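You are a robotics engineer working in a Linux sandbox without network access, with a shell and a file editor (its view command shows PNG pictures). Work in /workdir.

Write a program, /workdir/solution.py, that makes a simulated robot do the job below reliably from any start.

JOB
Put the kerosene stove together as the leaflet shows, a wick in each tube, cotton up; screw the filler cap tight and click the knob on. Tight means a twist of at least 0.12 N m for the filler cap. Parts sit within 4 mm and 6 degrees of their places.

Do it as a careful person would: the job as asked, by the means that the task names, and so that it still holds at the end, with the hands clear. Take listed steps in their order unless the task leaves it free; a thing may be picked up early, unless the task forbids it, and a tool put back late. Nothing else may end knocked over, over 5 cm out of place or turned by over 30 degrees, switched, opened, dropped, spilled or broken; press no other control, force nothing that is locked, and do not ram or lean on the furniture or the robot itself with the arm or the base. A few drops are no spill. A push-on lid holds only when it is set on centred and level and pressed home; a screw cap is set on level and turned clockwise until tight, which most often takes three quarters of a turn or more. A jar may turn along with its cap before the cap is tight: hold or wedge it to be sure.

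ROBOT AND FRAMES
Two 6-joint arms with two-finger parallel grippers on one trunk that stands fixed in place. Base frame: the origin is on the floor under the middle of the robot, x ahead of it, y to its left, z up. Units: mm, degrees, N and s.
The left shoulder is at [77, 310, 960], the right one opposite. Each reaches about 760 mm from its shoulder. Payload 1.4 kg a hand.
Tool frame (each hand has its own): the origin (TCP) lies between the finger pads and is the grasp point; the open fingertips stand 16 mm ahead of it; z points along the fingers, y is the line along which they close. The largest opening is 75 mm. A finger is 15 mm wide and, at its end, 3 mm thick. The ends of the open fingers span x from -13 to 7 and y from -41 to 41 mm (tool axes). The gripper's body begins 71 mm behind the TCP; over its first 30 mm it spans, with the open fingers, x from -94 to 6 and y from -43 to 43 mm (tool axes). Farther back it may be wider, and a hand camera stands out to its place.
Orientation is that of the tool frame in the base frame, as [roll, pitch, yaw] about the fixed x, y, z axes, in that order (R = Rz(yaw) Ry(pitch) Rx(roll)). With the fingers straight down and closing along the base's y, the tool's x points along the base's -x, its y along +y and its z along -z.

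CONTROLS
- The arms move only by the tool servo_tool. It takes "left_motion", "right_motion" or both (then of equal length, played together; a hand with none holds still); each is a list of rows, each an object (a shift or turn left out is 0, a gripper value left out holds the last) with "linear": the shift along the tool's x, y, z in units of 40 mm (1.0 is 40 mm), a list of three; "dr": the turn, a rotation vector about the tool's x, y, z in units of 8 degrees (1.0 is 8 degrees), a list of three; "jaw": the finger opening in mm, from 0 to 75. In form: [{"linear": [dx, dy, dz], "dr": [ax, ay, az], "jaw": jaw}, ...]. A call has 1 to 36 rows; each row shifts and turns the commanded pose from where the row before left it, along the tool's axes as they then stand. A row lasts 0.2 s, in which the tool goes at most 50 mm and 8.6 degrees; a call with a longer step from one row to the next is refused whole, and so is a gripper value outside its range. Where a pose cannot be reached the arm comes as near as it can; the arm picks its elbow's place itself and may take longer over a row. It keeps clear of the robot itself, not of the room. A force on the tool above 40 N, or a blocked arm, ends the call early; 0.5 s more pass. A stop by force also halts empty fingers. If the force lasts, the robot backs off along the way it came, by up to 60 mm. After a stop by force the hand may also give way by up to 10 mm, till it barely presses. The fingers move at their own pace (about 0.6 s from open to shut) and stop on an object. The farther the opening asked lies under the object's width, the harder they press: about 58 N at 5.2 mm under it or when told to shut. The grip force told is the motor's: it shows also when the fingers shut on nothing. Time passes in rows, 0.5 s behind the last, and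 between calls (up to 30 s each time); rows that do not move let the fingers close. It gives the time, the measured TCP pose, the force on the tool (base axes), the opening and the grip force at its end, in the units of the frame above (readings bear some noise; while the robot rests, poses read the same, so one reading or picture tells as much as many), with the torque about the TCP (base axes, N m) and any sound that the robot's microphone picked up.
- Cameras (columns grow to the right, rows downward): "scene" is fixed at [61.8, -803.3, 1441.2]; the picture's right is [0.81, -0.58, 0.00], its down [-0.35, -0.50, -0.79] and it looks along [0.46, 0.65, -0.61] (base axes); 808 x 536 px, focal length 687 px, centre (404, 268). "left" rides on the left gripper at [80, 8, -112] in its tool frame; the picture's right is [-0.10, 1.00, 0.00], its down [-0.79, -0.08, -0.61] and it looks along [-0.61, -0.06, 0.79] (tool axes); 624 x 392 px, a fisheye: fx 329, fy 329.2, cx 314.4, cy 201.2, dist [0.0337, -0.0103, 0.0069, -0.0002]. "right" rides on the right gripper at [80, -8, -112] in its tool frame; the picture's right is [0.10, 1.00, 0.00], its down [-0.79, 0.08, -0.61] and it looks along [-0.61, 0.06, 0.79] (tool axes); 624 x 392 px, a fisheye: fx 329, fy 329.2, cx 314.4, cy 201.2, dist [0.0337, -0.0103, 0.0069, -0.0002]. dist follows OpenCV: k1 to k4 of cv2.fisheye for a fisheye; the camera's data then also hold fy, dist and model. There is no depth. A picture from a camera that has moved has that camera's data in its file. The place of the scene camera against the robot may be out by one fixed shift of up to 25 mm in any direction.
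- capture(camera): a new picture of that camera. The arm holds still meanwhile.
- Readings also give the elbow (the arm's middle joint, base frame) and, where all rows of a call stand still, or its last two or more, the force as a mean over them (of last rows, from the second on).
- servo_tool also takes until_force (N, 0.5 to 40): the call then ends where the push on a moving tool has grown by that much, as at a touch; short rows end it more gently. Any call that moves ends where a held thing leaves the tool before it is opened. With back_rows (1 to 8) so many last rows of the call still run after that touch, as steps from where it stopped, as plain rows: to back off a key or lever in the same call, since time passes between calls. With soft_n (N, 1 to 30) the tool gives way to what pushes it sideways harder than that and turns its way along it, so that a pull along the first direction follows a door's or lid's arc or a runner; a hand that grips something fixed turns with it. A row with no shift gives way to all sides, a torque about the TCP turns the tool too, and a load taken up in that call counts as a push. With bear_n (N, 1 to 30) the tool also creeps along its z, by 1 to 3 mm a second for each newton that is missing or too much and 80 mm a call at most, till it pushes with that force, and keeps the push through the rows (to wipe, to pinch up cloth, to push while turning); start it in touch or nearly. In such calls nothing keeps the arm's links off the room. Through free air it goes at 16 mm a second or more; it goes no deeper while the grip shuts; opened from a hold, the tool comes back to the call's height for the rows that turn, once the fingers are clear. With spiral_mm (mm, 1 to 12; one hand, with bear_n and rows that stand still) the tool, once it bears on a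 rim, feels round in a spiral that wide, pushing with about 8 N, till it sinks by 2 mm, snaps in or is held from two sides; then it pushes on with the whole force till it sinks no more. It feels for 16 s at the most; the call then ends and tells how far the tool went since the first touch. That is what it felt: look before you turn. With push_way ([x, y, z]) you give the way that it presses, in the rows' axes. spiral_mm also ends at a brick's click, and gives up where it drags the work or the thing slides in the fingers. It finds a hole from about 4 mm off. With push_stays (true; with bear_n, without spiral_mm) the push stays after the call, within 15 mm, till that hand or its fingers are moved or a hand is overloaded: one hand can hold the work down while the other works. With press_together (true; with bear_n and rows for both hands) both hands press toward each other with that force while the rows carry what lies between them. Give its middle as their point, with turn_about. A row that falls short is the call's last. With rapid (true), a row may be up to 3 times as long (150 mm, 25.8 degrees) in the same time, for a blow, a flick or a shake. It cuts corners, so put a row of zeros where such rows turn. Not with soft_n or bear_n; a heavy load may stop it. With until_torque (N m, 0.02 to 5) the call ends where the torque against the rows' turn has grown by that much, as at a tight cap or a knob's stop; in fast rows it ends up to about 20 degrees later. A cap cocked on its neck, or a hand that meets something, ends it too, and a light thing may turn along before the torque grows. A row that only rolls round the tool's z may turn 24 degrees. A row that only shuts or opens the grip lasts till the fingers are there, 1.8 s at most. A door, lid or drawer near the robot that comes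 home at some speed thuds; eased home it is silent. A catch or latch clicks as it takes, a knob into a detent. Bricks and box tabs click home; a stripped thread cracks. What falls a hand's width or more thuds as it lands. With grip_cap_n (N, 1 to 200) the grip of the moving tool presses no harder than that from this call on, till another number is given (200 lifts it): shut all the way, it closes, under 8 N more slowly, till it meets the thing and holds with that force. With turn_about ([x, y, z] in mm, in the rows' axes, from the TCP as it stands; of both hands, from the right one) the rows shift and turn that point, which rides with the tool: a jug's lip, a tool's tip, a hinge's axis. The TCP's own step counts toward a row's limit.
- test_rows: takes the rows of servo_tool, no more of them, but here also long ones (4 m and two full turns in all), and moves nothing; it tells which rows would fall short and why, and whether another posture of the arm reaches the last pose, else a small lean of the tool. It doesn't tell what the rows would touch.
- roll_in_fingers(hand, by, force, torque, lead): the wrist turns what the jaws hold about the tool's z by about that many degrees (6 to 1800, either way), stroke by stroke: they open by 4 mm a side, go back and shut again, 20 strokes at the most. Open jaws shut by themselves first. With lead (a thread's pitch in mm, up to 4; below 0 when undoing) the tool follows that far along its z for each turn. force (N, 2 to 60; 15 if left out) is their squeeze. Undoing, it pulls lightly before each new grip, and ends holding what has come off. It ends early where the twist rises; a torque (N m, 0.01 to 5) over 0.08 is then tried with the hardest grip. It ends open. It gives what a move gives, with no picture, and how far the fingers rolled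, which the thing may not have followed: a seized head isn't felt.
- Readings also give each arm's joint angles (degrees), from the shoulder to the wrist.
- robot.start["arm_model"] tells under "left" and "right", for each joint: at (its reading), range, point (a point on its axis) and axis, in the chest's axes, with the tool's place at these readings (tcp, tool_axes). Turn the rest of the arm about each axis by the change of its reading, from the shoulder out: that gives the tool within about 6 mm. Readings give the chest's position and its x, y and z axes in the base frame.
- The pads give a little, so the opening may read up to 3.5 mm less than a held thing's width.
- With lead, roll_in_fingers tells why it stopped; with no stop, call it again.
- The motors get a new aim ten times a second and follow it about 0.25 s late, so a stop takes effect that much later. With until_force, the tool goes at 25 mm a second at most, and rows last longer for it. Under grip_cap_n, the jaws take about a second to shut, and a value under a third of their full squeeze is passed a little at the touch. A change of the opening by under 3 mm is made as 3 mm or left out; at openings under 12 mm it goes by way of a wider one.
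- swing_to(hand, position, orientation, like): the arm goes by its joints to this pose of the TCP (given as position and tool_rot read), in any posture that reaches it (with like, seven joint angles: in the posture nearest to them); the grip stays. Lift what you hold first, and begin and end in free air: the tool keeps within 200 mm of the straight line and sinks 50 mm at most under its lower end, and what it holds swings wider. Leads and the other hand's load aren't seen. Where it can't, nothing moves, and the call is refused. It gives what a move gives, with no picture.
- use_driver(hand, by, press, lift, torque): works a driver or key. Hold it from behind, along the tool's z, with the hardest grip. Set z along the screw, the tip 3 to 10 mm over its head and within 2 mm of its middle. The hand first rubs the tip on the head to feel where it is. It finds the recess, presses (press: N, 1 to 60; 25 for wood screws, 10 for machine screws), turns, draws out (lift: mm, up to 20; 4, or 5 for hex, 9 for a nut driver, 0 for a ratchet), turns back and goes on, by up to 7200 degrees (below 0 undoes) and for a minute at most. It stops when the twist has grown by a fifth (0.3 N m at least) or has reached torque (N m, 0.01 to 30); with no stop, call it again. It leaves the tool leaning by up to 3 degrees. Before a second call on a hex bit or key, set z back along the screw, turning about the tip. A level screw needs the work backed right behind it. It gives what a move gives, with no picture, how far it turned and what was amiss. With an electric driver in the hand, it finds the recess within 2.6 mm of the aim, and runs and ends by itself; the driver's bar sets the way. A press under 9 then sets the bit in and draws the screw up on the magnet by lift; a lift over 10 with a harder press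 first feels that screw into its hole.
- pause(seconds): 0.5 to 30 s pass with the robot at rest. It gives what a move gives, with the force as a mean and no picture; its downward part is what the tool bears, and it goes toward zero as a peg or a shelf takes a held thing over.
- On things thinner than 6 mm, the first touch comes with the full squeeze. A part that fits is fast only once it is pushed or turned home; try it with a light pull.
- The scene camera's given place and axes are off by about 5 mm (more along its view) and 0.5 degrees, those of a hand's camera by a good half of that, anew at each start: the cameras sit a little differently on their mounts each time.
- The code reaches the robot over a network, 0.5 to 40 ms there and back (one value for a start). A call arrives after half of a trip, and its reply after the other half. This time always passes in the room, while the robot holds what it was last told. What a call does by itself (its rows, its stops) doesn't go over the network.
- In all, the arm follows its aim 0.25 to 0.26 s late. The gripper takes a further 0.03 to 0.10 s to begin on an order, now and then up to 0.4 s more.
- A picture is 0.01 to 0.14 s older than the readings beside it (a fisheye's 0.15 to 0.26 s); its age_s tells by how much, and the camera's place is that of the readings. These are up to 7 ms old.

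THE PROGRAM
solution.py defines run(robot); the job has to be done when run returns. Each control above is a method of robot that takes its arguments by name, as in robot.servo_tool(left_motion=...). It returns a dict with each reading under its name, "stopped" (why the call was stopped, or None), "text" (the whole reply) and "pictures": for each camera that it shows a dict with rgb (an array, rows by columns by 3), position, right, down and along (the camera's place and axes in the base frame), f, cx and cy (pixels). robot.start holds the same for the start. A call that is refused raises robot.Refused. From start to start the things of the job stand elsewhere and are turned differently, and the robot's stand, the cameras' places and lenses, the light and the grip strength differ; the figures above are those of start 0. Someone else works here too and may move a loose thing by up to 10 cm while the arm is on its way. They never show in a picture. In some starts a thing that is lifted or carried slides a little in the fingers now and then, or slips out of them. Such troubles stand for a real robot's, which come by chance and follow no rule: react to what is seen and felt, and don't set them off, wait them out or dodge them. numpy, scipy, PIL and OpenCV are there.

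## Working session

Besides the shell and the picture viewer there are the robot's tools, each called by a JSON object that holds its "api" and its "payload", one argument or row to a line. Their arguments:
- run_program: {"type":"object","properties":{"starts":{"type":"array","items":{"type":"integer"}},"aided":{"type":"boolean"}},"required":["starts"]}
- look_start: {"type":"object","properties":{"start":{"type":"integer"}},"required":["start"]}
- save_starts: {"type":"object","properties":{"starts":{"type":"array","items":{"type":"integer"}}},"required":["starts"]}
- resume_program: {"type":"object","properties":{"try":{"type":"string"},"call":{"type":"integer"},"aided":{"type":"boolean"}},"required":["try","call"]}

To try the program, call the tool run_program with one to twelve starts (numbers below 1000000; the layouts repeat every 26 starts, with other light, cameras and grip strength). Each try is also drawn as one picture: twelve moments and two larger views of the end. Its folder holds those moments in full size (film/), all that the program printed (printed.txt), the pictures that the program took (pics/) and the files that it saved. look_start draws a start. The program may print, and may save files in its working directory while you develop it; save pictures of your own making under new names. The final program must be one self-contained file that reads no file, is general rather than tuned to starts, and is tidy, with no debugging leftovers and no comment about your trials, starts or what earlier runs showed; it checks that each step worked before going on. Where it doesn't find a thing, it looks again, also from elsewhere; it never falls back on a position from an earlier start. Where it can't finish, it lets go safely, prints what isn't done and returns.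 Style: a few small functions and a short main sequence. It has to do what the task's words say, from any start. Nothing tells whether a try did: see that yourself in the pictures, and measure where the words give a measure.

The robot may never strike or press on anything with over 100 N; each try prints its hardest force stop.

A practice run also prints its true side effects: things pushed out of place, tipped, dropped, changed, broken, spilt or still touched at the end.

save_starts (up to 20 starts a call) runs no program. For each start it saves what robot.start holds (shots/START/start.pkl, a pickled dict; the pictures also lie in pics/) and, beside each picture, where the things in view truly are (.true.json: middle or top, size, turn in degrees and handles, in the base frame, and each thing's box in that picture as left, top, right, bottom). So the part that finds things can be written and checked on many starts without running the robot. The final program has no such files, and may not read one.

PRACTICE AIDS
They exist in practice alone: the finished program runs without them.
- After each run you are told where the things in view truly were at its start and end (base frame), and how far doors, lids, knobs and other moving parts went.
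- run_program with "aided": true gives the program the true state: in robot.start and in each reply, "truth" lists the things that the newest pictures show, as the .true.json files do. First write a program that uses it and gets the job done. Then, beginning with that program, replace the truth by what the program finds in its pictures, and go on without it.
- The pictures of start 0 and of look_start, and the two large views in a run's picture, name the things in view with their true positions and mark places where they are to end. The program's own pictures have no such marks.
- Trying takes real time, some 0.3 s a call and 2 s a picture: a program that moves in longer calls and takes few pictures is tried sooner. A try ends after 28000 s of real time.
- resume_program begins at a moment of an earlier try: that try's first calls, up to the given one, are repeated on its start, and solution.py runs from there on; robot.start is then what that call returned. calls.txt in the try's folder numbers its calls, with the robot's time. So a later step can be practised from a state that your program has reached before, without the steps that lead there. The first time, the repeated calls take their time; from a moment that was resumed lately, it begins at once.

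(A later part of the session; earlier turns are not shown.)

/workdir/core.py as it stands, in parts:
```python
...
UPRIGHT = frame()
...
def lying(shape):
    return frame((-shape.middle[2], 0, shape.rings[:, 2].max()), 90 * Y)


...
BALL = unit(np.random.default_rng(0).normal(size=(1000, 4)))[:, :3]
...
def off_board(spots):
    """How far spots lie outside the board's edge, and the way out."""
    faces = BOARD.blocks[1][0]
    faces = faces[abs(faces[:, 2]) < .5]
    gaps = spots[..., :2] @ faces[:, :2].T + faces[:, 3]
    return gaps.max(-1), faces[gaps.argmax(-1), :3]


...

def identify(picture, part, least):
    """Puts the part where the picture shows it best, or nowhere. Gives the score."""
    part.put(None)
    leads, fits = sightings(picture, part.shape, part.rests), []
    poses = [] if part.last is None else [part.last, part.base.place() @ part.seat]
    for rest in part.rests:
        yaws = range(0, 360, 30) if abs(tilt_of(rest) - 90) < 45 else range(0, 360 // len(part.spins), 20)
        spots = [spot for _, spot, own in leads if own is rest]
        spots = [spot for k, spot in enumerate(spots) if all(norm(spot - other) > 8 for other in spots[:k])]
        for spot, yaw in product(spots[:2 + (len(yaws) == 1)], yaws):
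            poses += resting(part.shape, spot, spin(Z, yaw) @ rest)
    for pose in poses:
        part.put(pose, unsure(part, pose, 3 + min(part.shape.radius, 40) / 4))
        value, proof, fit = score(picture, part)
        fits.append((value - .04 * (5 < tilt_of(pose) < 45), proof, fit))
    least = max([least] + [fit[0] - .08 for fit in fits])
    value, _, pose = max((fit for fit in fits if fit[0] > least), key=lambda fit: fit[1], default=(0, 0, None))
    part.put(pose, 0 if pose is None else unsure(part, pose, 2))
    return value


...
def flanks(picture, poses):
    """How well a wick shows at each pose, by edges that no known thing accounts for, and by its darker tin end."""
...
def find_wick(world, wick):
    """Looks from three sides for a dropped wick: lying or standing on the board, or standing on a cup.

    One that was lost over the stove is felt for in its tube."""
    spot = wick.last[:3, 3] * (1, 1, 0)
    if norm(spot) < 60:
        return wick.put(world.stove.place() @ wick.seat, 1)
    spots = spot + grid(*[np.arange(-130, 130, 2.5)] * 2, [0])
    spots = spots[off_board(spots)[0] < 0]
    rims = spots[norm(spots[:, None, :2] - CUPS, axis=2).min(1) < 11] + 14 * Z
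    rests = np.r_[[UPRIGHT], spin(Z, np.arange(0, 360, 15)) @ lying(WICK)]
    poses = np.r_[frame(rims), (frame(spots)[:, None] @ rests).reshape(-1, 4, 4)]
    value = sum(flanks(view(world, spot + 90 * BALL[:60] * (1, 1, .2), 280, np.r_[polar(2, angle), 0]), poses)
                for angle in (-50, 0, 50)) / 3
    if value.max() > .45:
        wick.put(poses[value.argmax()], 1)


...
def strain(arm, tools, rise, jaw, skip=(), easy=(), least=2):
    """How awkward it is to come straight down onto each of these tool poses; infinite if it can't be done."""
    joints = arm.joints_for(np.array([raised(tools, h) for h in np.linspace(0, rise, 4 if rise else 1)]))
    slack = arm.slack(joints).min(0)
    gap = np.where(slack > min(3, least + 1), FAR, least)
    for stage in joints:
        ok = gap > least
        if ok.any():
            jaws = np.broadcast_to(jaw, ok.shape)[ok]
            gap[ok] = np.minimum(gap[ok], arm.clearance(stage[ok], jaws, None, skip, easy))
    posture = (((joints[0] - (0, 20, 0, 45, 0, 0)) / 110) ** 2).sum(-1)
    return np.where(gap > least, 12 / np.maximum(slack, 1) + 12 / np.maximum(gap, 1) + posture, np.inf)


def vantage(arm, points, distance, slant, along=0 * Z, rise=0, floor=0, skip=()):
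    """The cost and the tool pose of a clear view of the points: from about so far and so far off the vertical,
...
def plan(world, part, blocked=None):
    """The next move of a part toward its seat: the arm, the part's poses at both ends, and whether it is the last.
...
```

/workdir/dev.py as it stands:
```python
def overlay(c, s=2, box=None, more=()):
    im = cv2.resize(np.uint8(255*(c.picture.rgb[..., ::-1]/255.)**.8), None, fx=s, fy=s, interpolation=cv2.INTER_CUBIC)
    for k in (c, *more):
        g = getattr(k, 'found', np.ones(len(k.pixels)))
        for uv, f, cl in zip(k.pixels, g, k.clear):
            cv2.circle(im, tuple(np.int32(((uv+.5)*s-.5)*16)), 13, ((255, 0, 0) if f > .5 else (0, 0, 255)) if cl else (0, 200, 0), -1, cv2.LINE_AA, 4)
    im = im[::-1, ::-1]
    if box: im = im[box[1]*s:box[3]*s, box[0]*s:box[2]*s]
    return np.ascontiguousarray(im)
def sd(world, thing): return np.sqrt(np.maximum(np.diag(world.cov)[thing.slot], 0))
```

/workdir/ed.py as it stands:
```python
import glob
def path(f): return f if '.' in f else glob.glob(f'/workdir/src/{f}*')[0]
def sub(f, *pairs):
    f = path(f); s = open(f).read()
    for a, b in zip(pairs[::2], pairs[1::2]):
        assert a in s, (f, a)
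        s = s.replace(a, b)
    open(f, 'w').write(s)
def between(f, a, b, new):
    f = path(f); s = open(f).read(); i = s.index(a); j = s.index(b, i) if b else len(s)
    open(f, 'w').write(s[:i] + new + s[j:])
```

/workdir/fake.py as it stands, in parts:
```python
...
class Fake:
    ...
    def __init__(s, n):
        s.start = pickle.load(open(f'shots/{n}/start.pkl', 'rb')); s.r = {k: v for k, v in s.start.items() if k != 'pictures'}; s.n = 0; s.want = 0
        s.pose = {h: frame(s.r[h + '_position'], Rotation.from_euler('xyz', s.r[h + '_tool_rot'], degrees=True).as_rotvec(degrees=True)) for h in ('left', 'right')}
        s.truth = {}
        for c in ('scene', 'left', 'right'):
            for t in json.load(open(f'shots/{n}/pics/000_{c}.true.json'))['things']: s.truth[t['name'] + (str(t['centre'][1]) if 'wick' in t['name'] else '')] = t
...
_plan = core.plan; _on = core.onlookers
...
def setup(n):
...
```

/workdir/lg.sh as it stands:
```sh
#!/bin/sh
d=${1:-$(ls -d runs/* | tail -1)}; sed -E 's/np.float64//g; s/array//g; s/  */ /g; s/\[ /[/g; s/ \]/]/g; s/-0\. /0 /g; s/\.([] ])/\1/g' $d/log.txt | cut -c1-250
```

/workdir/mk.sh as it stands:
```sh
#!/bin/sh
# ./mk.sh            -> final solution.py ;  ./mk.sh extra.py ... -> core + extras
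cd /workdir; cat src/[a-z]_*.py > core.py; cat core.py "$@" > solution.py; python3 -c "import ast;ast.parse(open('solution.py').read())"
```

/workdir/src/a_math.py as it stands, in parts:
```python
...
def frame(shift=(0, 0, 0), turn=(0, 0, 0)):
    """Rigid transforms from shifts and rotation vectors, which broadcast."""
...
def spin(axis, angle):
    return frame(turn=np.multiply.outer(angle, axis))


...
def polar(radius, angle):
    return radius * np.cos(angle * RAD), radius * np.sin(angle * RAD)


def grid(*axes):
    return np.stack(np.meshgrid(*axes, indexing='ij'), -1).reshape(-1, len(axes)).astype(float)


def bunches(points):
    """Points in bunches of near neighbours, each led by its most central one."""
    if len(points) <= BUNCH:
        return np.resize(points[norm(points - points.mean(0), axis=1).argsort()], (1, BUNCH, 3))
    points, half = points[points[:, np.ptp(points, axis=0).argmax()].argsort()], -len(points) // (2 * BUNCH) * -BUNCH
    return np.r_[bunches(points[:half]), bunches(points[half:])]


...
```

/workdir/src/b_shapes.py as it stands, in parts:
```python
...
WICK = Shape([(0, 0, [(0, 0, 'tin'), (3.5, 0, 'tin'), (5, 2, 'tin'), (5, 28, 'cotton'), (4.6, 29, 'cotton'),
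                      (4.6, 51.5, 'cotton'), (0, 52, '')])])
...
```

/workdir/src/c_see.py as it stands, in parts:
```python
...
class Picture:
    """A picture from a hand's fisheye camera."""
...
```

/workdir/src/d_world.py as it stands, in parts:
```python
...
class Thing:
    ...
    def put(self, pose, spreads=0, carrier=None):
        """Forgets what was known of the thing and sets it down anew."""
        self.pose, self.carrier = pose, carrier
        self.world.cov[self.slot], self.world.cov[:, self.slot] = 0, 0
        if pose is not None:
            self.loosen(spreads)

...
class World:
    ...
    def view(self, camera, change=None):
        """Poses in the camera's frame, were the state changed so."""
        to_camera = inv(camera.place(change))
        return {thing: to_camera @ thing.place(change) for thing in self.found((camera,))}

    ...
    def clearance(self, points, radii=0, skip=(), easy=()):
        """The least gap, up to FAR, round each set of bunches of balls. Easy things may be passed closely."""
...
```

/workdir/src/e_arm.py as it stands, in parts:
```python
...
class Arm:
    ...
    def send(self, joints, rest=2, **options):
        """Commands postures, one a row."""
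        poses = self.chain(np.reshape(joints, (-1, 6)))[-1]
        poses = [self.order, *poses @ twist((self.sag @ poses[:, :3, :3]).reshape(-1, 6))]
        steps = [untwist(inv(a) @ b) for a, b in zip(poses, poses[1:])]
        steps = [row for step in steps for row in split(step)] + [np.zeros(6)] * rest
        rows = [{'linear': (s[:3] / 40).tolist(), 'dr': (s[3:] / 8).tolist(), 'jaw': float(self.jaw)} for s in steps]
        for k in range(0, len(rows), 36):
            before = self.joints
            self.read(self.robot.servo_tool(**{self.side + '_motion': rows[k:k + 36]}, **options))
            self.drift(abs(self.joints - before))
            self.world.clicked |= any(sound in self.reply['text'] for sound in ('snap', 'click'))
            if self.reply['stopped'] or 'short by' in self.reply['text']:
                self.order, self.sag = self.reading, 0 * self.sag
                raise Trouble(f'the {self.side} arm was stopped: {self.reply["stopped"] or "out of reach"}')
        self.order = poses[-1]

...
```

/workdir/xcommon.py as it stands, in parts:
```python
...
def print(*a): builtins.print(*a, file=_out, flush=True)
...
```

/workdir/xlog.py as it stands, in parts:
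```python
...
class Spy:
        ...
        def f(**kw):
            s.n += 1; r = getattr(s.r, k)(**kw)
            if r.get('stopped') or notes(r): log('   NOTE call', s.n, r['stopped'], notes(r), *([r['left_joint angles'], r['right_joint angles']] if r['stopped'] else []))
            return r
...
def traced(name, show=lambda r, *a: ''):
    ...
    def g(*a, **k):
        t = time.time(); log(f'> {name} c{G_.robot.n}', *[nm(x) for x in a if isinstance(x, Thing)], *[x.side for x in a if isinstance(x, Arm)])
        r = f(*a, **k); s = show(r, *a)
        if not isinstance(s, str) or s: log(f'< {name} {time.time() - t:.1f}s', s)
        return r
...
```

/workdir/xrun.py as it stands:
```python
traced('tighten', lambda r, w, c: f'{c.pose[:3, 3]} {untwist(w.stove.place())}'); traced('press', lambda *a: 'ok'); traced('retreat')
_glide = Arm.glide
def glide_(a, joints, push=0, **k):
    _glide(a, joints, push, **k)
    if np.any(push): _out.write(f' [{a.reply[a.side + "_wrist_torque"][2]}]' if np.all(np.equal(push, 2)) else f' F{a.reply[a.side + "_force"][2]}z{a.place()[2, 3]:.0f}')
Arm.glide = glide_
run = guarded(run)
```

```bash
cd /workdir && cat > t51.py <<'E'
import resource, time, tracemalloc
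def rss(): return resource.getrusage(resource.RUSAGE_SELF).ru_maxrss // 1024
from fake import *
robot, world, parts = setup(9); tracemalloc.start()
def peak(name, f):
    tracemalloc.reset_peak(); t = time.time(); r = f(); print(name, tracemalloc.get_traced_memory()[1] >> 20, 'MB', f'{time.time() - t:.1f}s', 'rss', rss(), flush=True); return r
a = world.arms[1]; pic = Picture(robot.start['pictures']['right'], a.camera)
cap = parts[0]; p0 = cap.pose
for p in (parts[0], parts[-1], parts[-2]):
    p0 = p.pose; peak('identify ' + p.name, lambda: identify(pic, p, .4)); p.put(p0)
peak('vantage', lambda: vantage(a, np.array([[-80., 0, 0], [-40, 20, 0]]), 380, 30, floor=165))
peak('plan cap', lambda: _plan(world, cap)) if 0 else peak('plan cap', lambda: core.plan(world, cap))
peak('plan knob', lambda: core.plan(world, parts[1]))
w = parts[2]; spot = np.array([-160., 100, 0]); spots = spot + grid(*[np.arange(-130, 130, 2.5)] * 2, [0]); spots = spots[off_board(spots)[0] < 0]
rests = np.r_[[UPRIGHT], spin(Z, np.arange(0, 360, 15)) @ lying(WICK)]; poses = (frame(spots)[:, None] @ rests).reshape(-1, 4, 4)
peak('flanks', lambda: flanks(pic, poses))
E
OMP_NUM_THREADS=1 timeout 550 python3 t51.py 2>&1 | cut -c1-150; cat src/b_shapes.py | head -110
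```

```text
identify filler cap 54 MB 3.7s rss 165
identify pan support 55 MB 0.3s rss 165
identify heat shield 54 MB 0.9s rss 165
vantage 30 MB 0.6s rss 165
 filler:r(33,5)(-20,5)[10s]plan cap 359 MB 9.6s rss 465
 knob:r(5,4)(94,5)*[-189.  -45.][21s]plan knob 373 MB 21.1s rss 503
flanks 243 MB 0.6s rss 503
# ---------------------------------------------------------------- shapes

# Mean and spread of (green - red, yellow - blue, brightness), in log units.
PAINTS = {
    'air': ((-.06, .17, 5.0), (.15, .2, .5)),
    'board': ((-.03, .15, 5.35), (.04, .07, .22)),
    'side': ((-.13, .31, 4.8), (.05, .08, .25)),
    'wood': ((-.26, .45, 4.9), (.1, .13, .28)),
    'cup': ((-.21, .5, 4.6), (.06, .13, .34)),
    'hand': ((-.05, .13, 4.1), (.05, .08, .5)),
    'green': ((.32, .19, 4.4), (.14, .09, .3)),
    'leaf': ((.33, .17, 4.7), (.15, .09, .3)),
    'moss': ((.5, .14, 4.15), (.12, .09, .25)),
    'brass': ((-.26, 1.2, 4.5), (.12, .32, .45)),
    'gilt': ((-.2, 1.1, 4.75), (.13, .4, .45)),
    'bore': ((-.4, 1.55, 3.7), (.1, .45, .4)),
    'red': ((-.95, .62, 4.7), (.28, .2, .32)),
    'hole': ((-1.35, .85, 3.7), (.45, .3, .5)),
    'black': ((-.06, .17, 4.1), (.05, .09, .35)),
    'steel': ((-.06, .21, 4.75), (.06, .09, .33)),
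    'dotted': ((-.08, .24, 4.7), (.06, .1, .33)),
    'inside': ((-.06, .2, 4.35), (.05, .07, .3)),
    'rim': ((-.02, .1, 5.15), (.05, .09, .4)),
    'disc': ((0, .06, 5.2), (.04, .06, .3)),
    'tin': ((-.1, .28, 4.6), (.06, .11, .3)),
    'cotton': ((-.06, .21, 5.05), (.05, .1, .4)),
}
PAINT = {name: k for k, name in enumerate(PAINTS)}
HUE, HUE_SPREAD = np.array(list(PAINTS.values())).transpose(1, 0, 2)
BACKGROUND = [PAINT[name] for name in ('air', 'board', 'side', 'wood')]


def beads(lengths, gap):
    """Evenly spaced fractions along pieces of these lengths, and the piece that each lies on."""
    n = np.round(lengths / gap).astype(int)
    piece = np.repeat(np.arange(len(n)), n)
    return piece, (np.arange(n.sum()) - (np.cumsum(n) - n)[piece] + .5) / n[piece]


class Shape:
    """A body of lathes (x, y, [(radius, z, paint), ...]) and convex blocks (corners, paint)."""

    def __init__(self, lathes=(), blocks=()):
        self.bands = np.reshape([(x, y, a[0], a[1], b[0], b[1] + 1e-3 * (a[1] == b[1]), PAINT[a[2]])
                                 for x, y, line in lathes for a, b in zip(line, line[1:])], (-1, 7))
        self.rings = np.reshape([(x, y, *v[:2]) for x, y, line in lathes for v in line], (-1, 4))
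        self.tubes = [(x, y, *np.sort([v[:2] for v in line], 0)[[0, -1]].T) for x, y, line in lathes]
        self.blocks, edges = [], []
        for corners, paint in blocks:
            hull = ConvexHull(corners)
            faces = hull.equations
            self.blocks.append((np.unique(faces.round(5), axis=0), PAINT[paint]))
            edges += [hull.points[np.delete(hull.simplices[i], k)] for (i, k), j in np.ndenumerate(hull.neighbors)
                      if j > i and faces[i, :3] @ faces[j, :3] < .99]
        self.edges = np.reshape(edges, (-1, 2, 3))
        points = self.outline(1e4 * X, 4)[0]
        self.middle = (points.min(0) + points.max(0)) / 2
        self.radius = norm(points - self.middle, axis=1).max() + 2

    def outline(self, eye, gap):
        """Points and tangents on the edges, and on the silhouettes as seen from the eye."""
        x, y, r0, z0, r1, z1, _ = self.bands.T
        cos = (r0 + (eye[2] - z0) * (r1 - r0) / (z1 - z0)) / np.hypot(eye[0] - x, eye[1] - y)
        lines = [self.edges]
        for side in (1, -1):
            a = np.arctan2(eye[1] - y, eye[0] - x) + side * np.arccos(np.clip(cos, -1, 1))
            ends = [np.c_[x + r * np.cos(a), y + r * np.sin(a), z] for r, z in ((r0, z0), (r1, z1))]
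            lines.append(np.stack(ends, 1)[abs(cos) < 1])
        lines = np.concatenate(lines)
        span = lines[:, 1] - lines[:, 0]
        i, t = beads(norm(span, axis=1), gap)
        j, a = beads(2 * np.pi * self.rings[:, 2], gap)
        (x, y, r, z), (c, s) = self.rings[j].T, polar(1, 360 * a)
        return (np.r_[lines[i, 0] + t[:, None] * span[i], np.c_[x + r * c, y + r * s, z]],
                np.r_[unit(span[i]), np.c_[-s, c, 0 * a]])

    def cast(self, eye, rays):
        """Distance along each ray from the eye to the body, and the paint that it meets."""
        x, y, r0, z0, r1, z1, paints = self.bands.T[..., None]
        dx, dy, dz = rays.T
        slope = (r1 - r0) / (z1 - z0)
        x, y, r = eye[0] - x, eye[1] - y, r0 + slope * (eye[2] - z0)
        a, b = dx * dx + dy * dy - (slope * dz) ** 2, x * dx + y * dy - r * slope * dz
        disc = b * b - a * (x * x + y * y - r * r)
        hits, paints = [], [*paints[:, 0]] * 2
        for side in (1, -1):
            t = (side * np.sqrt(abs(disc)) - b) / a
            z = eye[2] + t * dz
            hits += [*np.where((disc > 0) & (t > 0) & ((z - z0) * (z - z1) <= 0), t, np.inf)]
        for faces, paint in self.blocks:
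            along = faces[:, :3] @ rays.T + 1e-12
            t = -(faces[:, :3] @ eye + faces[:, 3])[:, None] / along
            enter, leave = np.where(along < 0, t, -np.inf).max(0), np.where(along > 0, t, np.inf).min(0)
            hits.append(np.where((enter < leave) & (enter > 0), enter, np.inf))
            paints.append(paint)
        return np.min(hits, 0), np.array(paints, int)[np.argmin(hits, 0)]

    def distance(self, points):
        """How far points lie outside the body, on the safe side."""
        gaps = [(faces[:, :3] @ points.T + faces[:, 3:]).max(0) for faces, _ in self.blocks]
        for x, y, (r0, r1), (z0, z1) in self.tubes:
            r, z = np.hypot(points[:, 0] - x, points[:, 1] - y), points[:, 2]
            dr, dz = np.maximum(r - r1, r0 - r if r0 else -r1), np.maximum(z0 - z, z - z1)
            gaps.append(np.where((dr > 0) & (dz > 0), np.hypot(dr, dz), np.maximum(dr, dz)))
        return np.min(gaps, 0)

    def skin(self, gap):
        """Points all over the surface."""
        eyes = 1e4 * np.c_[(*polar(1, np.arange(0, 180, 15)), np.zeros(12))]
        points = [self.outline(eye, gap)[0] for eye in eyes]
```

```bash
cd /workdir && python3 - <<'E'
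from ed import *
sub('g_plan','''        ok = gap > least
        if ok.any():
            jaws = np.broadcast_to(jaw, ok.shape)[ok]
            gap[ok] = np.minimum(gap[ok], arm.clearance(stage[ok], jaws, None, skip, easy))
''','''        for k in batches(np.flatnonzero(gap > least), 100):
            gap[k] = np.minimum(gap[k], arm.clearance(stage[k], np.broadcast_to(jaw, len(gap))[k], None, skip, easy))
''')
sub('a_math','''def bunches(points):''','''def batches(items, size):
    return [items[k:k + size] for k in range(0, len(items), size)]


def bunches(points):''')
sub('e_arm','''        for k in range(0, len(rows), 36):
''','''        for motion in batches(rows, 36):
''',"'_motion': rows[k:k + 36]}","'_motion': motion}")
sub('f_find','''    value = sum(flanks(view(world, spot + 90 * BALL[:60] * (1, 1, .2), 280, np.r_[polar(2, angle), 0]), poses)
                for angle in (-50, 0, 50)) / 3
''','''    value = 0
    for angle in (-50, 0, 50):
        picture = view(world, spot + 90 * BALL[:60] * (1, 1, .2), 280, np.r_[polar(2, angle), 0])
        value += np.concatenate([flanks(picture, some) for some in batches(poses, 40000)]) / 3
''')
E
./mk.sh; sed -i "s/^peak('flanks'.*//" t51.py; OMP_NUM_THREADS=1 timeout 550 python3 t51.py 2>&1 | cut -c1-150
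./lg.sh runs/035_start123 | grep -B14 -A22 'NOTE call 736' | cut -c1-190;  echo; ./lg.sh runs/035_start118 | grep -B6 -A26 'NOTE call 686' | cut -c1-170
```

```text
identify filler cap 54 MB 3.6s rss 161
identify pan support 55 MB 0.3s rss 162
identify heat shield 54 MB 1.0s rss 163
vantage 20 MB 0.6s rss 163
 filler:r(33,5)(-20,5)[10s]plan cap 29 MB 10.0s rss 163
 knob:r(5,4)(94,5)*[-189.  -45.][22s]plan knob 30 MB 22.4s rss 163
> plan c705 pan support
< plan 0.4s left pick(yaw -64 lean 25) place(yaw -30 lean 25) pad [0 -50 16] w 3.5+16 final True [0.9 -1.3 195.2]
> pick c705 pan support left
 p259 c708 l pan support 0.70* 0.70 d [0.2 0 1.3 0 0 -0.1] at [-4.4 309.2 14.1] true[-0.6 -0.2 -1.1] t0/0
 p260 c710 l pan support 0.69* 0.68 d [0.2 -0.2 0.3 0 0 0] at [-4.6 309.1 14.2] true[-0.4 -0.1 -1.2] t0/0
 p261 c713 l pan support 0.67* 0.67 d [0.1 -0.1 0.1 0 0 0] at [-4.8 309 14.2] true[-0.2 0 -1.2] t0/0
 p262 c716 l pan support 0.74* 0.74 d [-0.2 0 -0.3 -0.4 -0.1 0.2] at [-4.4 308.3 56.2] true[-0.6 -0.3 -1.2] t0/0
< pick 26.6s width 3.6 force 57.8
> insert c716 pan support left
 p264 c721 rl pan support 0.63* 0.57* 0.63 0.57 d [0 -0.1 0.2 0.1 0 0] at [4.2 -3.1 244.5] true[0.3 -0.2 -0.5] t2/1
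 p266 c728 rl pan support 0.64* 0.57* 0.64 0.58 d [0 0.3 -0.4 0 0 -0] at [0.5 -2.1 223.3] true[-0.3 -0.1 -0.3] t0/0
 p268 c732 rl pan support 0.66* 0.57* 0.66 0.57 d [0 0.5 -0.4 0 0 -0] at [0.7 -1.4 226.5] true[-0.1 0.1 0.5] t1/0
 p270 c735 rl pan support 0.62* 0.59* 0.63 0.59 d [0 0.1 -0.1 0 0 0] at [1.2 -2.1 208.5] true[-0.5 0.6 0.5] t1/0
< insert 66.0s eyes 2 (yaw -31 lean 26) at [0.6 -0.7 0.8 0.2 -0.5 -120] sag [-0.4 1.1 -1.5 0.3 0.3 0.1]
 NOTE call 736 None ["left hand out of reach, approached as far as the arm can: row 1 (row 1: the arm can't take that pose from this posture; short by 0.0 mm and 3.0 degrees)"]
PRINT the left arm was stopped: out of reach; trying again
> retreat c736
> survey c742
 p271 identify pan support 0.69 [1.1 -1.6 208.1] true[-1 1.5 -0.1] t0/0
 p272 identify pan support 0.70 [1.1 0 207.4] true[-1 0 0.6] t0/0
< survey 17.7s pan+
> plan c747 pan support
< plan 0.4s right pick(yaw 30 lean 25) place(yaw 29 lean 25) pad [-43.3 -25 16] w 3.5+16 final True [0.2 -0.9 195.2]
> pick c747 pan support right
 p273 c749 r pan support 0.54* 0.55 d [-0.1 0.1 0.7 0 0 0.1] at [1 0.1 208.1] true[-0.7 0.1 -0.1] t0/0
 p274 c754 r pan support 0.56* 0.56 d [0 0.1 -0.2 0 0 -0] at [1.1 0.2 207.9] true[-0.7 0.2 0.1] t0/0
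 p275 c756 r pan support 0.54* 0.55 d [-0.1 0.1 0 0 0 -0] at [1 0.4 207.8] true[-0.6 0.1 0.2] t0/0
 p276 c759 r pan support 0.58* 0.58 d [-0.3 -0.1 0.4 0.1 0.3 0] at [2.4 0.9 250.2] true[0.1 0.5 0.8] t0/0
< pick 32.2s width 3.6 force 58.4
> insert c759 pan support right
 p278 c763 lr pan support 0.56* 0.59* 0.57 0.59 d [0 -0.2 0.1 0 -0.1 -0.1] at [0.9 0 241.7] true[0.4 0.4 0.3] t1/0
 p280 c770 lr pan support 0.56* 0.57* 0.56 0.57 d [0.2 0.1 -0.2 0 0 -0] at [0.2 -0.2 224.4] true[0.2 0.5 0.6] t0/0
 p282 c773 lr pan support 0.53* 0.56* 0.54 0.56 d [0.1 0 -0.1 0 0 -0.1] at [1 -0.3 208.2] true[-0.4 0.6 -0.2] t0/0
< insert 43.4s eyes 2 (yaw 30 lean 25) at [0.4 0.4 0.5 0.2 -0.3 0] sag [-2.5 -1.4 -1.8 -0.3 0.5 0.3]
> seated c775 pan support
 p284 c777 lr pan support 0.56* 0.53* 0.57 0.53 d [0.5 0.5 0.1 0.2 0.3 -0] at [1.2 -0.2 207.8] true[-0.5 0.5 0.2] t0/0
< seated 4.3s True [0.5 0.5 0.1 0.2 0.3 -0]

> plan c672 heat shield
< plan 0.9s right pick(yaw -10 lean 30) place(yaw 50 lean 30) pad [0 68.5 102] w 3.5+16 final True [0.5 0.9 75.5]
> pick c672 heat shield right
 p231 c674 r heat shield 0.63* 0.63 d [0.9 -0.4 0 0 0 0] at [72.4 -327.9 56.2] true[-1.4 1.9 -0.2] t0/0
 p232 c680 r heat shield 0.64* 0.64 d [0.2 0.2 0.1 0 0 0] at [72.6 -327.8 56.3] true[-1.6 1.8 -0.3] t0/0
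 p233 c684 r heat shield 0.64* 0.64 d [-0.1 0.1 0 0 0 0] at [72.6 -327.6 56.4] true[-1.6 1.6 -0.4] t0/0
 NOTE call 686 stopped in row 5 (right hand): the held thing left the tool; the commanded pose is now the measured one ['stopped in row 5 (right hand): the held thing lef
PRINT the right arm was stopped: stopped in row 5 (right hand): the held thing left the tool; the commanded pose is now the measured one; trying again
> retreat c686
> survey c691
 p234 identify heat shield 0.82 [79.2 -321.3 55.9] true[-1.2 1.3 0.1] t0/0
 p235 identify heat shield 0.63 [79 -320.8 56.1] true[-1 0.8 -0.1] t0/0
< survey 12.3s heat+
> plan c695 heat shield
< plan 1.0s right pick(yaw 0 lean 30) place(yaw 50 lean 30) pad [-1.5 68.5 104.6] w 3.5+16 final True [0.5 0.4 75.5]
> pick c695 heat shield right
 p236 c697 r heat shield 0.64* 0.64 d [0 0.1 0 0 0 -0] at [79 -320.7 56.1] true[-1 0.7 -0.1] t0/0
 p237 c700 r heat shield 0.65* 0.64 d [0.1 -0.6 0.3 0 0 0] at [79.1 -321.2 56.4] true[-1.1 1.2 -0.4] t0/0
 p238 c703 r heat shield 0.63* 0.63 d [0.1 0 0 0 0 -0] at [79.2 -321.2 56.4] true[-1.2 1.2 -0.4] t0/0
 p239 c706 r heat shield 0.66* 0.66 d [1.8 0.5 -0.5 0 0.1 1.1] at [82.7 -321.8 98.4] true[-1.7 1.8 -0.4] t0/0
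< pick 28.0s width 1.4 force 50.7
> insert c706 heat shield right
 p241 c710 lr heat shield 0.83* 0.70* 0.83 0.71 d [-0.6 0.3 -0.3 0.1 0.2 -0.1] at [2.5 2.5 284.4] true[-0.3 1.4 -0.4] t1/1
 p243 c717 lr heat shield 0.83* 0.70* 0.83 0.71 d [0.1 0.1 0.1 0 -0.1 -0] at [0 -0.2 267.9] true[-0.8 2.1 -0.9] t0/0
 p245 c721 lr heat shield 0.57* 0.71* 0.58 0.71 d [0.1 -0.1 0.1 -0.1 0 -0] at [-0.2 -1.1 172.6] true[-0.5 1 -0.6] t0/0
 p247 c726 lr heat shield 0.69* 0.65* 0.73 0.63 d [0.3 0.3 0.4 0.1 -0.4 -0.1] at [-1 -0.2 142.3] true[-0.8 0.6 -0.3] t0/0
 p249 c729 lr heat shield 0.69* 0.67* 0.71 0.67 d [0 0.1 -0.1 0 0 0] at [0.3 -0.6 143.3] true[-1 0.8 -0.3] t0/0
 p251 c732 lr heat shield 0.66* 0.64* 0.67 0.65 d [-0.3 -0.1 0 -0.1 0.1 -0] at [0.8 -0.4 132] true[-0.6 1.4 -1] t0/0
< insert 89.1s eyes 2 (yaw 48 lean 30) at [0.6 0.6 0.5 0 -0.1 49.7] sag [-1.8 -1.5 -3 -0.3 0.8 -0.1]
> seated c734 heat shield
 p253 c736 lr heat shield 0.59* 0.66* 0.60 0.66 d [0.2 -0.3 0 -0.1 0.2 0] at [0.8 -1 131.5] true[-0.3 2.1 -0.5] t0/0
< seated 4.8s True [0.2 -0.3 0 -0.1 0.2 0]
> plan c737 pan support
```

```bash
cd /workdir && ./mk.sh dev.py xlog.py xrun.py
```

```text
(no output)
```

{"api": "run_program", "payload": {
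  "starts": [119,121,105,139,155,166],
  "aided": true
}}

```text
start 119: the program ran to its end; ended at 1963 s after 795 calls; force stops 0; side effects: none; picture: runs/036_start119/film.png
truly, at the start (base frame, mm): stove wick middle [325.0, 205.0, 778.0], turned -90.0 degrees; stove wick middle [325.0, 167.0, 778.0], turned -90.0 degrees; stove wick middle [325.0, 129.0, 778.0], turned -90.0 degrees; stove wick middle [325.0, 91.0, 778.0], turned -90.0 degrees; stove wick middle [325.0, 53.0, 778.0], turned -90.0 degrees; stove wick middle [325.0, 15.0, 778.0], turned -90.0 degrees; stove wick middle [325.0, -23.0, 778.0], turned -90.0 degrees; stove wick middle [325.0, -61.0, 778.0], turned -90.0 degrees; inner burner sleeve middle [428.0, -540.0, 796.0], turned 98.0 degrees; outer burner sleeve middle [377.0, -365.0, 800.0], turned -94.0 degrees; heat shield middle [515.0, -350.0, 808.0], turned -90.0 degrees; flame spreader middle [302.0, -225.0, 766.0], turned 10.0 degrees; pan support middle [541.0, 196.0, 765.0], turned 89.0 degrees; filler cap middle [399.0, 33.0, 761.0], turned -161.0 degrees; lever knob middle [245.0, -322.0, 751.0], turned 121.0 degrees; stove tank middle [483.0, -130.0, 855.0], turned -90.0 degrees
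truly, at the end (base frame, mm): inner burner sleeve middle [485.0, -129.0, 871.0], turned 128.0 degrees; outer burner sleeve middle [486.0, -129.0, 875.0], turned -11.0 degrees; heat shield middle [485.0, -130.0, 883.0], turned -36.0 degrees; flame spreader middle [486.0, -129.0, 921.0], turned -11.0 degrees; pan support middle [485.0, -130.0, 960.0], turned 30.0 degrees; filler cap middle [395.0, -100.0, 845.0], turned 138.0 degrees; lever knob middle [376.0, -185.0, 832.0], turned -142.0 degrees
the left arm was stopped: out of reach; trying again
the left arm was stopped: out of reach; trying again

start 121: the program ran to its end; ended at 1941 s after 791 calls; force stops 0; side effects: none; picture: runs/036_start121/film.png
truly, at the start (base frame, mm): stove wick middle [375.0, 355.0, 778.0], turned -90.0 degrees; stove wick middle [375.0, 317.0, 778.0], turned -90.0 degrees; stove wick middle [375.0, 279.0, 778.0], turned -90.0 degrees; stove wick middle [375.0, 241.0, 778.0], turned -90.0 degrees; stove wick middle [375.0, 203.0, 778.0], turned -90.0 degrees; stove wick middle [375.0, 165.0, 778.0], turned -90.0 degrees; stove wick middle [375.0, 127.0, 778.0], turned -90.0 degrees; stove wick middle [375.0, 89.0, 778.0], turned -90.0 degrees; inner burner sleeve middle [548.0, -351.0, 796.0], turned 60.0 degrees; outer burner sleeve middle [365.0, -283.0, 800.0], turned 126.0 degrees; heat shield middle [656.0, -196.0, 808.0], turned -97.0 degrees; flame spreader middle [420.0, -145.0, 766.0], turned -90.0 degrees; pan support middle [523.0, 293.0, 765.0], turned -100.0 degrees; filler cap middle [302.0, 123.0, 749.0], turned -144.0 degrees; lever knob middle [323.0, -91.0, 763.0], turned 85.0 degrees; cream work board middle [490.0, 20.0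, 753.0], turned -90.0 degrees
truly, at the end (base frame, mm): stove wick middle [519.0, -17.0, 853.0], turned 161.0 degrees; inner burner sleeve middle [537.0, 22.0, 871.0], turned 101.0 degrees; outer burner sleeve middle [535.0, 21.0, 875.0], turned -134.0 degrees; heat shield middle [535.0, 20.0, 883.0], turned -50.0 degrees; flame spreader middle [538.0, 21.0, 921.0], turned -68.0 degrees; pan support middle [535.0, 19.0, 960.0], turned -90.0 degrees; filler cap middle [445.0, 49.0, 845.0], turned 105.0 degrees; lever knob middle [426.0, -36.0, 832.0], turned 109.0 degrees
the inner sleeve sits badly in the hand; trying again

start 105: the program ran to its end; ended at 1989 s after 798 calls; force stops 0; side effects: none; picture: runs/036_start105/film.png
truly, at the start (base frame, mm): stove wick middle [325.0, 355.0, 778.0], turned -90.0 degrees; stove wick middle [325.0, 317.0, 778.0], turned -90.0 degrees; stove wick middle [325.0, 279.0, 778.0], turned -90.0 degrees; stove wick middle [325.0, 241.0, 778.0], turned -90.0 degrees; stove wick middle [325.0, 203.0, 778.0], turned -90.0 degrees; stove wick middle [325.0, 165.0, 778.0], turned -90.0 degrees; stove wick middle [325.0, 127.0, 778.0], turned -90.0 degrees; stove wick middle [325.0, 89.0, 778.0], turned -90.0 degrees; inner burner sleeve middle [470.0, -387.0, 796.0], turned -61.0 degrees; outer burner sleeve middle [302.0, -267.0, 800.0], turned 145.0 degrees; heat shield middle [519.0, -216.0, 808.0], turned 8.0 degrees; flame spreader middle [273.0, -78.0, 766.0], turned 5.0 degrees; pan support middle [470.0, 357.0, 765.0], turned -4.0 degrees; filler cap middle [297.0, 50.0, 761.0], turned 55.0 degrees; lever knob middle [272.0, 163.0, 763.0], turned -6.0 degrees; stove tank middle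 [483.0, 20.0, 855.0], turned -90.0 degrees
truly, at the end (base frame, mm): stove wick middle [470.0, -17.0, 853.0], turned 160.0 degrees; stove wick middle [522.0, 35.0, 853.0], turned -40.0 degrees; inner burner sleeve middle [487.0, 22.0, 871.0], turned -1.0 degrees; outer burner sleeve middle [486.0, 22.0, 875.0], turned -95.0 degrees; heat shield middle [484.0, 20.0, 883.0], turned 79.0 degrees; flame spreader middle [487.0, 21.0, 921.0], turned 35.0 degrees; pan support middle [485.0, 20.0, 960.0], turned -90.0 degrees; filler cap middle [396.0, 50.0, 845.0], turned 123.0 degrees; lever knob middle [376.0, -34.0, 832.0], turned 174.0 degrees
the filler cap is not where it was; trying again

start 139: the program ran to its end; ended at 2096 s after 799 calls; force stops 0; side effects: none; picture: runs/036_start139/film.png
truly, at the start (base frame, mm): stove wick middle [375.0, 205.0, 778.0], turned -90.0 degrees; stove wick middle [375.0, 167.0, 778.0], turned -90.0 degrees; stove wick middle [375.0, 129.0, 778.0], turned -90.0 degrees; stove wick middle [375.0, 91.0, 778.0], turned -90.0 degrees; stove wick middle [375.0, 53.0, 778.0], turned -90.0 degrees; stove wick middle [375.0, 15.0, 778.0], turned -90.0 degrees; stove wick middle [375.0, -23.0, 778.0], turned -90.0 degrees; stove wick middle [375.0, -61.0, 778.0], turned -90.0 degrees; inner burner sleeve middle [556.0, -617.0, 770.0], turned -175.0 degrees; outer burner sleeve middle [397.0, -483.0, 800.0], turned 162.0 degrees; heat shield middle [573.0, -367.0, 808.0], turned 25.0 degrees; flame spreader middle [420.0, -295.0, 766.0], turned -90.0 degrees; pan support middle [553.0, 164.0, 765.0], turned -117.0 degrees; filler cap middle [325.0, -105.0, 761.0], turned 123.0 degrees; lever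 knob middle [302.0, 64.0, 751.0], turned -175.0 degrees; stove tank middle [533.0, -130.0, 855.0], turned -90.0 degrees
truly, at the end (base frame, mm): inner burner sleeve middle [536.0, -129.0, 871.0], turned -45.0 degrees; outer burner sleeve middle [536.0, -129.0, 875.0], turned -117.0 degrees; heat shield middle [535.0, -131.0, 883.0], turned 75.0 degrees; flame spreader middle [537.0, -129.0, 921.0], turned -80.0 degrees; pan support middle [535.0, -131.0, 960.0], turned -90.0 degrees; filler cap middle [445.0, -101.0, 845.0], turned 62.0 degrees; lever knob middle [426.0, -185.0, 832.0], turned 158.0 degrees
the knob is not where it was; trying again
no grip for the filler cap; trying again

start 155: the program ran to its end; ended at 1776 s after 704 calls; force stops 0; side effects: none; picture: runs/036_start155/film.png
truly, at the start (base frame, mm): stove wick middle [275.0, 205.0, 778.0], turned -90.0 degrees; stove wick middle [275.0, 167.0, 778.0], turned -90.0 degrees; stove wick middle [275.0, 129.0, 778.0], turned -90.0 degrees; stove wick middle [275.0, 91.0, 778.0], turned -90.0 degrees; stove wick middle [275.0, 53.0, 778.0], turned -90.0 degrees; stove wick middle [275.0, 15.0, 778.0], turned -90.0 degrees; stove wick middle [275.0, -23.0, 778.0], turned -90.0 degrees; stove wick middle [275.0, -61.0, 778.0], turned -90.0 degrees; inner burner sleeve middle [434.0, -611.0, 769.0], turned 1.0 degrees; outer burner sleeve middle [282.0, -483.0, 800.0], turned -27.0 degrees; heat shield middle [484.0, -402.0, 808.0], turned 15.0 degrees; flame spreader middle [320.0, -295.0, 766.0], turned -90.0 degrees; pan support middle [424.0, 107.0, 765.0], turned 1.0 degrees; filler cap middle [233.0, 48.0, 761.0], turned 169.0 degrees; lever knob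 middle [245.0, -103.0, 763.0], turned 86.0 degrees; stove tank middle [433.0, -130.0, 855.0], turned -90.0 degrees
truly, at the end (base frame, mm): inner burner sleeve middle [435.0, -129.0, 871.0], turned 34.0 degrees; outer burner sleeve middle [435.0, -130.0, 875.0], turned 74.0 degrees; heat shield middle [435.0, -129.0, 883.0], turned 77.0 degrees; flame spreader middle [435.0, -129.0, 921.0], turned -90.0 degrees; pan support middle [435.0, -129.0, 960.0], turned 30.0 degrees; filler cap middle [346.0, -101.0, 845.0], turned 59.0 degrees; lever knob middle [326.0, -185.0, 832.0], turned -113.0 degrees
the inner sleeve is not where it was; trying again

start 166: the program ran to its end; ended at 1689 s after 703 calls; force stops 0; side effects: none; picture: runs/036_start166/film.png
truly, at the start (base frame, mm): stove wick middle [425.0, 205.0, 778.0], turned -90.0 degrees; stove wick middle [425.0, 167.0, 778.0], turned -90.0 degrees; stove wick middle [425.0, 129.0, 778.0], turned -90.0 degrees; stove wick middle [425.0, 91.0, 778.0], turned -90.0 degrees; stove wick middle [425.0, 53.0, 778.0], turned -90.0 degrees; stove wick middle [425.0, 15.0, 778.0], turned -90.0 degrees; stove wick middle [425.0, -23.0, 778.0], turned -90.0 degrees; stove wick middle [425.0, -61.0, 778.0], turned -90.0 degrees; inner burner sleeve middle [531.0, -429.0, 796.0], turned -60.0 degrees; outer burner sleeve middle [410.0, -426.0, 800.0], turned 167.0 degrees; heat shield middle [702.0, -394.0, 808.0], turned -154.0 degrees; flame spreader middle [470.0, -295.0, 766.0], turned -90.0 degrees; pan support middle [590.0, 125.0, 765.0], turned -90.0 degrees; filler cap middle [384.0, -185.0, 761.0], turned -44.0 degrees; lever knob middle [395.0, -266.0, 763.0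], turned 180.0 degrees; cream work board middle [540.0, -130.0, 753.0], turned -90.0 degrees
truly, at the end (base frame, mm): inner burner sleeve middle [587.0, -129.0, 871.0], turned 0.0 degrees; outer burner sleeve middle [586.0, -129.0, 875.0], turned -105.0 degrees; heat shield middle [585.0, -129.0, 883.0], turned -122.0 degrees; flame spreader middle [588.0, -129.0, 921.0], turned -90.0 degrees; pan support middle [586.0, -130.0, 960.0], turned -90.0 degrees; filler cap middle [496.0, -101.0, 845.0], turned -83.0 degrees; lever knob middle [476.0, -185.0, 832.0], turned -116.0 degrees
```

```bash
cd /workdir; for d in runs/032_* runs/035_start1{18,17,08,10,23,25} runs/036_*; do echo -n "${d#runs/} "; ./lg.sh $d | awk '/^> insert .*inner/{f=1} /^> plan .*outer/{if(f)f=0} f&&/^ p[0-9]+/{last=$0} f&&/^< insert/{n=split(last,a,"at "); printf "%s %s%s | ins %s ", $6,$7,$8,a[n]} f&&/^< seated/{n=split(last,a,"at "); printf "seat %s || ", a[n]}' | sed -E 's/ t[0-9]+\/[0-9]+//g; s/lean//g'; echo; done | cut -c1-260
```

```text
032_start107 (yaw 40 | ins [1.9 -0.2 119.5] true[1 -0.4 -0.5] seat [2.1 -0.2 119.5] true[0.9 0.7 -0.5] || (yaw 30 | ins [3.2 0.5 170] true[0.5 0.1 -1] seat [3.1 0.6 169.5] true[0.4 0.1 -0.5] || 
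032_start111 (yaw 40 | ins [0.7 -1 119.3] true[0.2 -0.1 -0.3] seat [1 -1.6 119.5] true[0.2 0.5 -0.5] || (yaw 30 | ins [0.7 -1.7 170.6] true[-1 -0.3 -0.6] seat [0.6 -2.1 170] true[0.2 0 -1] || 
032_start112 (yaw 40 | ins [0.9 0.6 119.1] true[-0.3 -0.1 -0.1] seat [0.5 0.2 119.9] true[0.2 0.5 -0.9] || (yaw -40 | ins [0.7 0.5 170.5] true[0.1 0.5 -1.5] seat [0.8 0.4 170.3] true[-0.2 0.5 -1.3] || 
032_start116 (yaw 40 | ins [1 0.6 119.1] true[-0.1 0.3 -0.1] seat [1 0.6 119.1] true[-0.1 0.3 -0.1] || (yaw 80 | ins [0.7 1.4 171.3] true[-0.2 1.1 -2.3] seat [0.8 1.5 170.8] true[-0.4 0.9 -1.8] || 
032_start120 (yaw 40 | ins [2.1 -0.1 119.5] true[0.3 0.4 -0.5] seat [1.6 -0.6 120] true[0.8 1.9 -1] || (yaw 30 | ins [1.3 1.3 170.5] true[-0.7 0.4 -0.5] seat [1.4 1.4 169.6] true[0.2 0.3 -0.6] || 
032_start122 (yaw 40 | ins [1.4 -0.1 119.6] true[-0.2 -0.2 -0.6] seat [2.1 0.1 119] true[0.2 -0.5 -0] || (yaw 20 | ins [4.4 1.6 170.8] true[-1.1 0.1 -0.8] seat [3.9 1.2 169.9] true[-0.7 0.3 -0.9] || 
032_start126 (yaw 5 | ins [-11.7 -10.7 119.6] true[-14.3 -11.2 -0.6] seat [-12.5 -10.6 119.9] true[-12.4 -10.3 -0.9] || (yaw 25 | ins [-10.7 -9.8 169.9] true[-14.6 -11 -0.9] seat [-10.8 -9.8 169.6] true[-14.5 -10.9 -0.6] || 
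032_start128 (yaw -0 | ins [-0.2 1.1 119.1] true[0 0.6 -0.1] seat [0 1.3 119.1] true[-0.1 -0.3 -0.1] || (yaw 30 | ins [2.5 0.5 170.1] true[0.3 0.5 -1.1] seat [2.4 0.5 169.7] true[0.4 0.3 -0.7] || 
035_start118 (yaw 40 | ins [1 0.6 119.6] true[-0.7 1.5 -0.6] seat [0.5 0.7 119.7] true[-0.2 1.5 -0.7] || (yaw 29 | ins [0.2 1.3 170.5] true[-0.7 1.1 -1.5] seat [0.3 1.1 170.5] true[-0.8 1.2 -1.5] || 
035_start117 (yaw 40 | ins [1.1 -0.2 118.8] true[-0.1 -0.1 0.2] seat [0.8 -0.4 119.5] true[0.4 0.2 -0.5] || (yaw 30 | ins [2.1 1.5 170.4] true[0 -0.2 -1.4] seat [1.7 1 170.5] true[0.4 0.3 -1.5] || 
035_start108 (yaw -1 | ins [0.8 -0.4 119.1] true[-1 -0.5 -0.1] seat [1 -0.2 118.9] true[-1.1 -0.7 0.1] || (yaw 19 | ins [2.6 -0.8 169.6] true[-1.7 -1.4 -0.6] seat [2.3 -0.8 169.9] true[-1.4 -1.4 -0.9] || 
035_start110 (yaw 40 | ins [1.1 0.4 119.2] true[-0.3 0.3 -0.2] seat [1.2 0.3 119.2] true[0.5 1.4 -0.2] || (yaw -41 | ins [1.6 -0.6 170.5] true[-0.1 1 -1.5] seat [1.9 -0.6 170.2] true[-0.4 0.9 -1.2] || 
035_start123 (yaw 40 | ins [1.8 -0.6 119.6] true[0 0.4 -0.6] seat [1.4 -1.1 119.9] true[0.3 0.9 -0.9] || (yaw 30 | ins [2.8 -0.1 170.5] true[-0.1 0.1 -1.5] seat [2.2 -0.5 170.5] true[0.4 0.4 -1.5] || 
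035_start125 (yaw 20 | ins [2.2 -0.4 119.3] true[-0.2 0.1 -0.3] seat [2.1 -0.7 119.4] true[0.1 0.3 -0.4] || (yaw 20 | ins [1.6 -0.5 170.6] true[-0.6 0.5 -0.6] seat [1.3 -0.6 170.5] true[-0.3 0.8 -1.5] || 
036_start105 (yaw 50 | ins [1.7 1.2 120.1] true[0 0.8 -1.1] seat [1.7 1 119.9] true[0.1 0.9 -0.9] || (yaw -41 | ins [2.6 -0.6 171.2] true[0.7 -0.1 -2.2] seat [3 0.8 170.6] true[-0.4 -0.3 -1.6] || 
036_start119 (yaw -0 | ins [1.6 0.5 119] true[-1.1 0.4 -0] seat [1.3 0.6 118.9] true[-0.8 0.5 0.1] || (yaw 20 | ins [2.1 0.5 170.1] true[-0.6 0.5 -1.1] seat [2 0.4 169.9] true[-0.6 0.4 -0.9] || 
036_start121 (yaw 40 | ins [2.8 0.5 119.6] true[0.1 0.5 -0.6] seat [2.3 0.1 119.6] true[0.5 0.9 -0.6] || (yaw -30 | ins [3.2 -1 169.6] true[0.7 0 -0.6] seat [3 -1 169.5] true[-0.1 0 -0.5] || 
036_start139 (yaw 0 | ins [0.1 0.8 119.6] true[0.1 0.6 -0.6] seat [0.2 0.9 119.6] true[-0.2 0.6 -0.6] || (yaw 20 | ins [3.8 0.6 170.5] true[-0.5 0 -1.5] seat [2.7 0.4 170.7] true[-0.5 0.1 -1.7] || 
036_start155 (yaw 0 | ins [0.5 1.2 119.2] true[0.2 0.6 -0.2] seat [0.5 1 119.5] true[0.3 0.7 -0.5] || (yaw 20 | ins [1 0.4 170.3] true[-0.2 0.4 -1.3] seat [1.1 0.3 169.9] true[-0.4 0.4 -0.9] || 
036_start166 (yaw 20 | ins [2.9 0.6 119.4] true[0.1 -0.3 -0.4] seat [2.3 0.2 119.5] true[0.8 0.1 -0.5] || (yaw 20 | ins [3.6 1.2 170.2] true[0.1 0.1 -1.2] seat [3.7 1.3 170] true[0.1 0.1 -1] || 
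```

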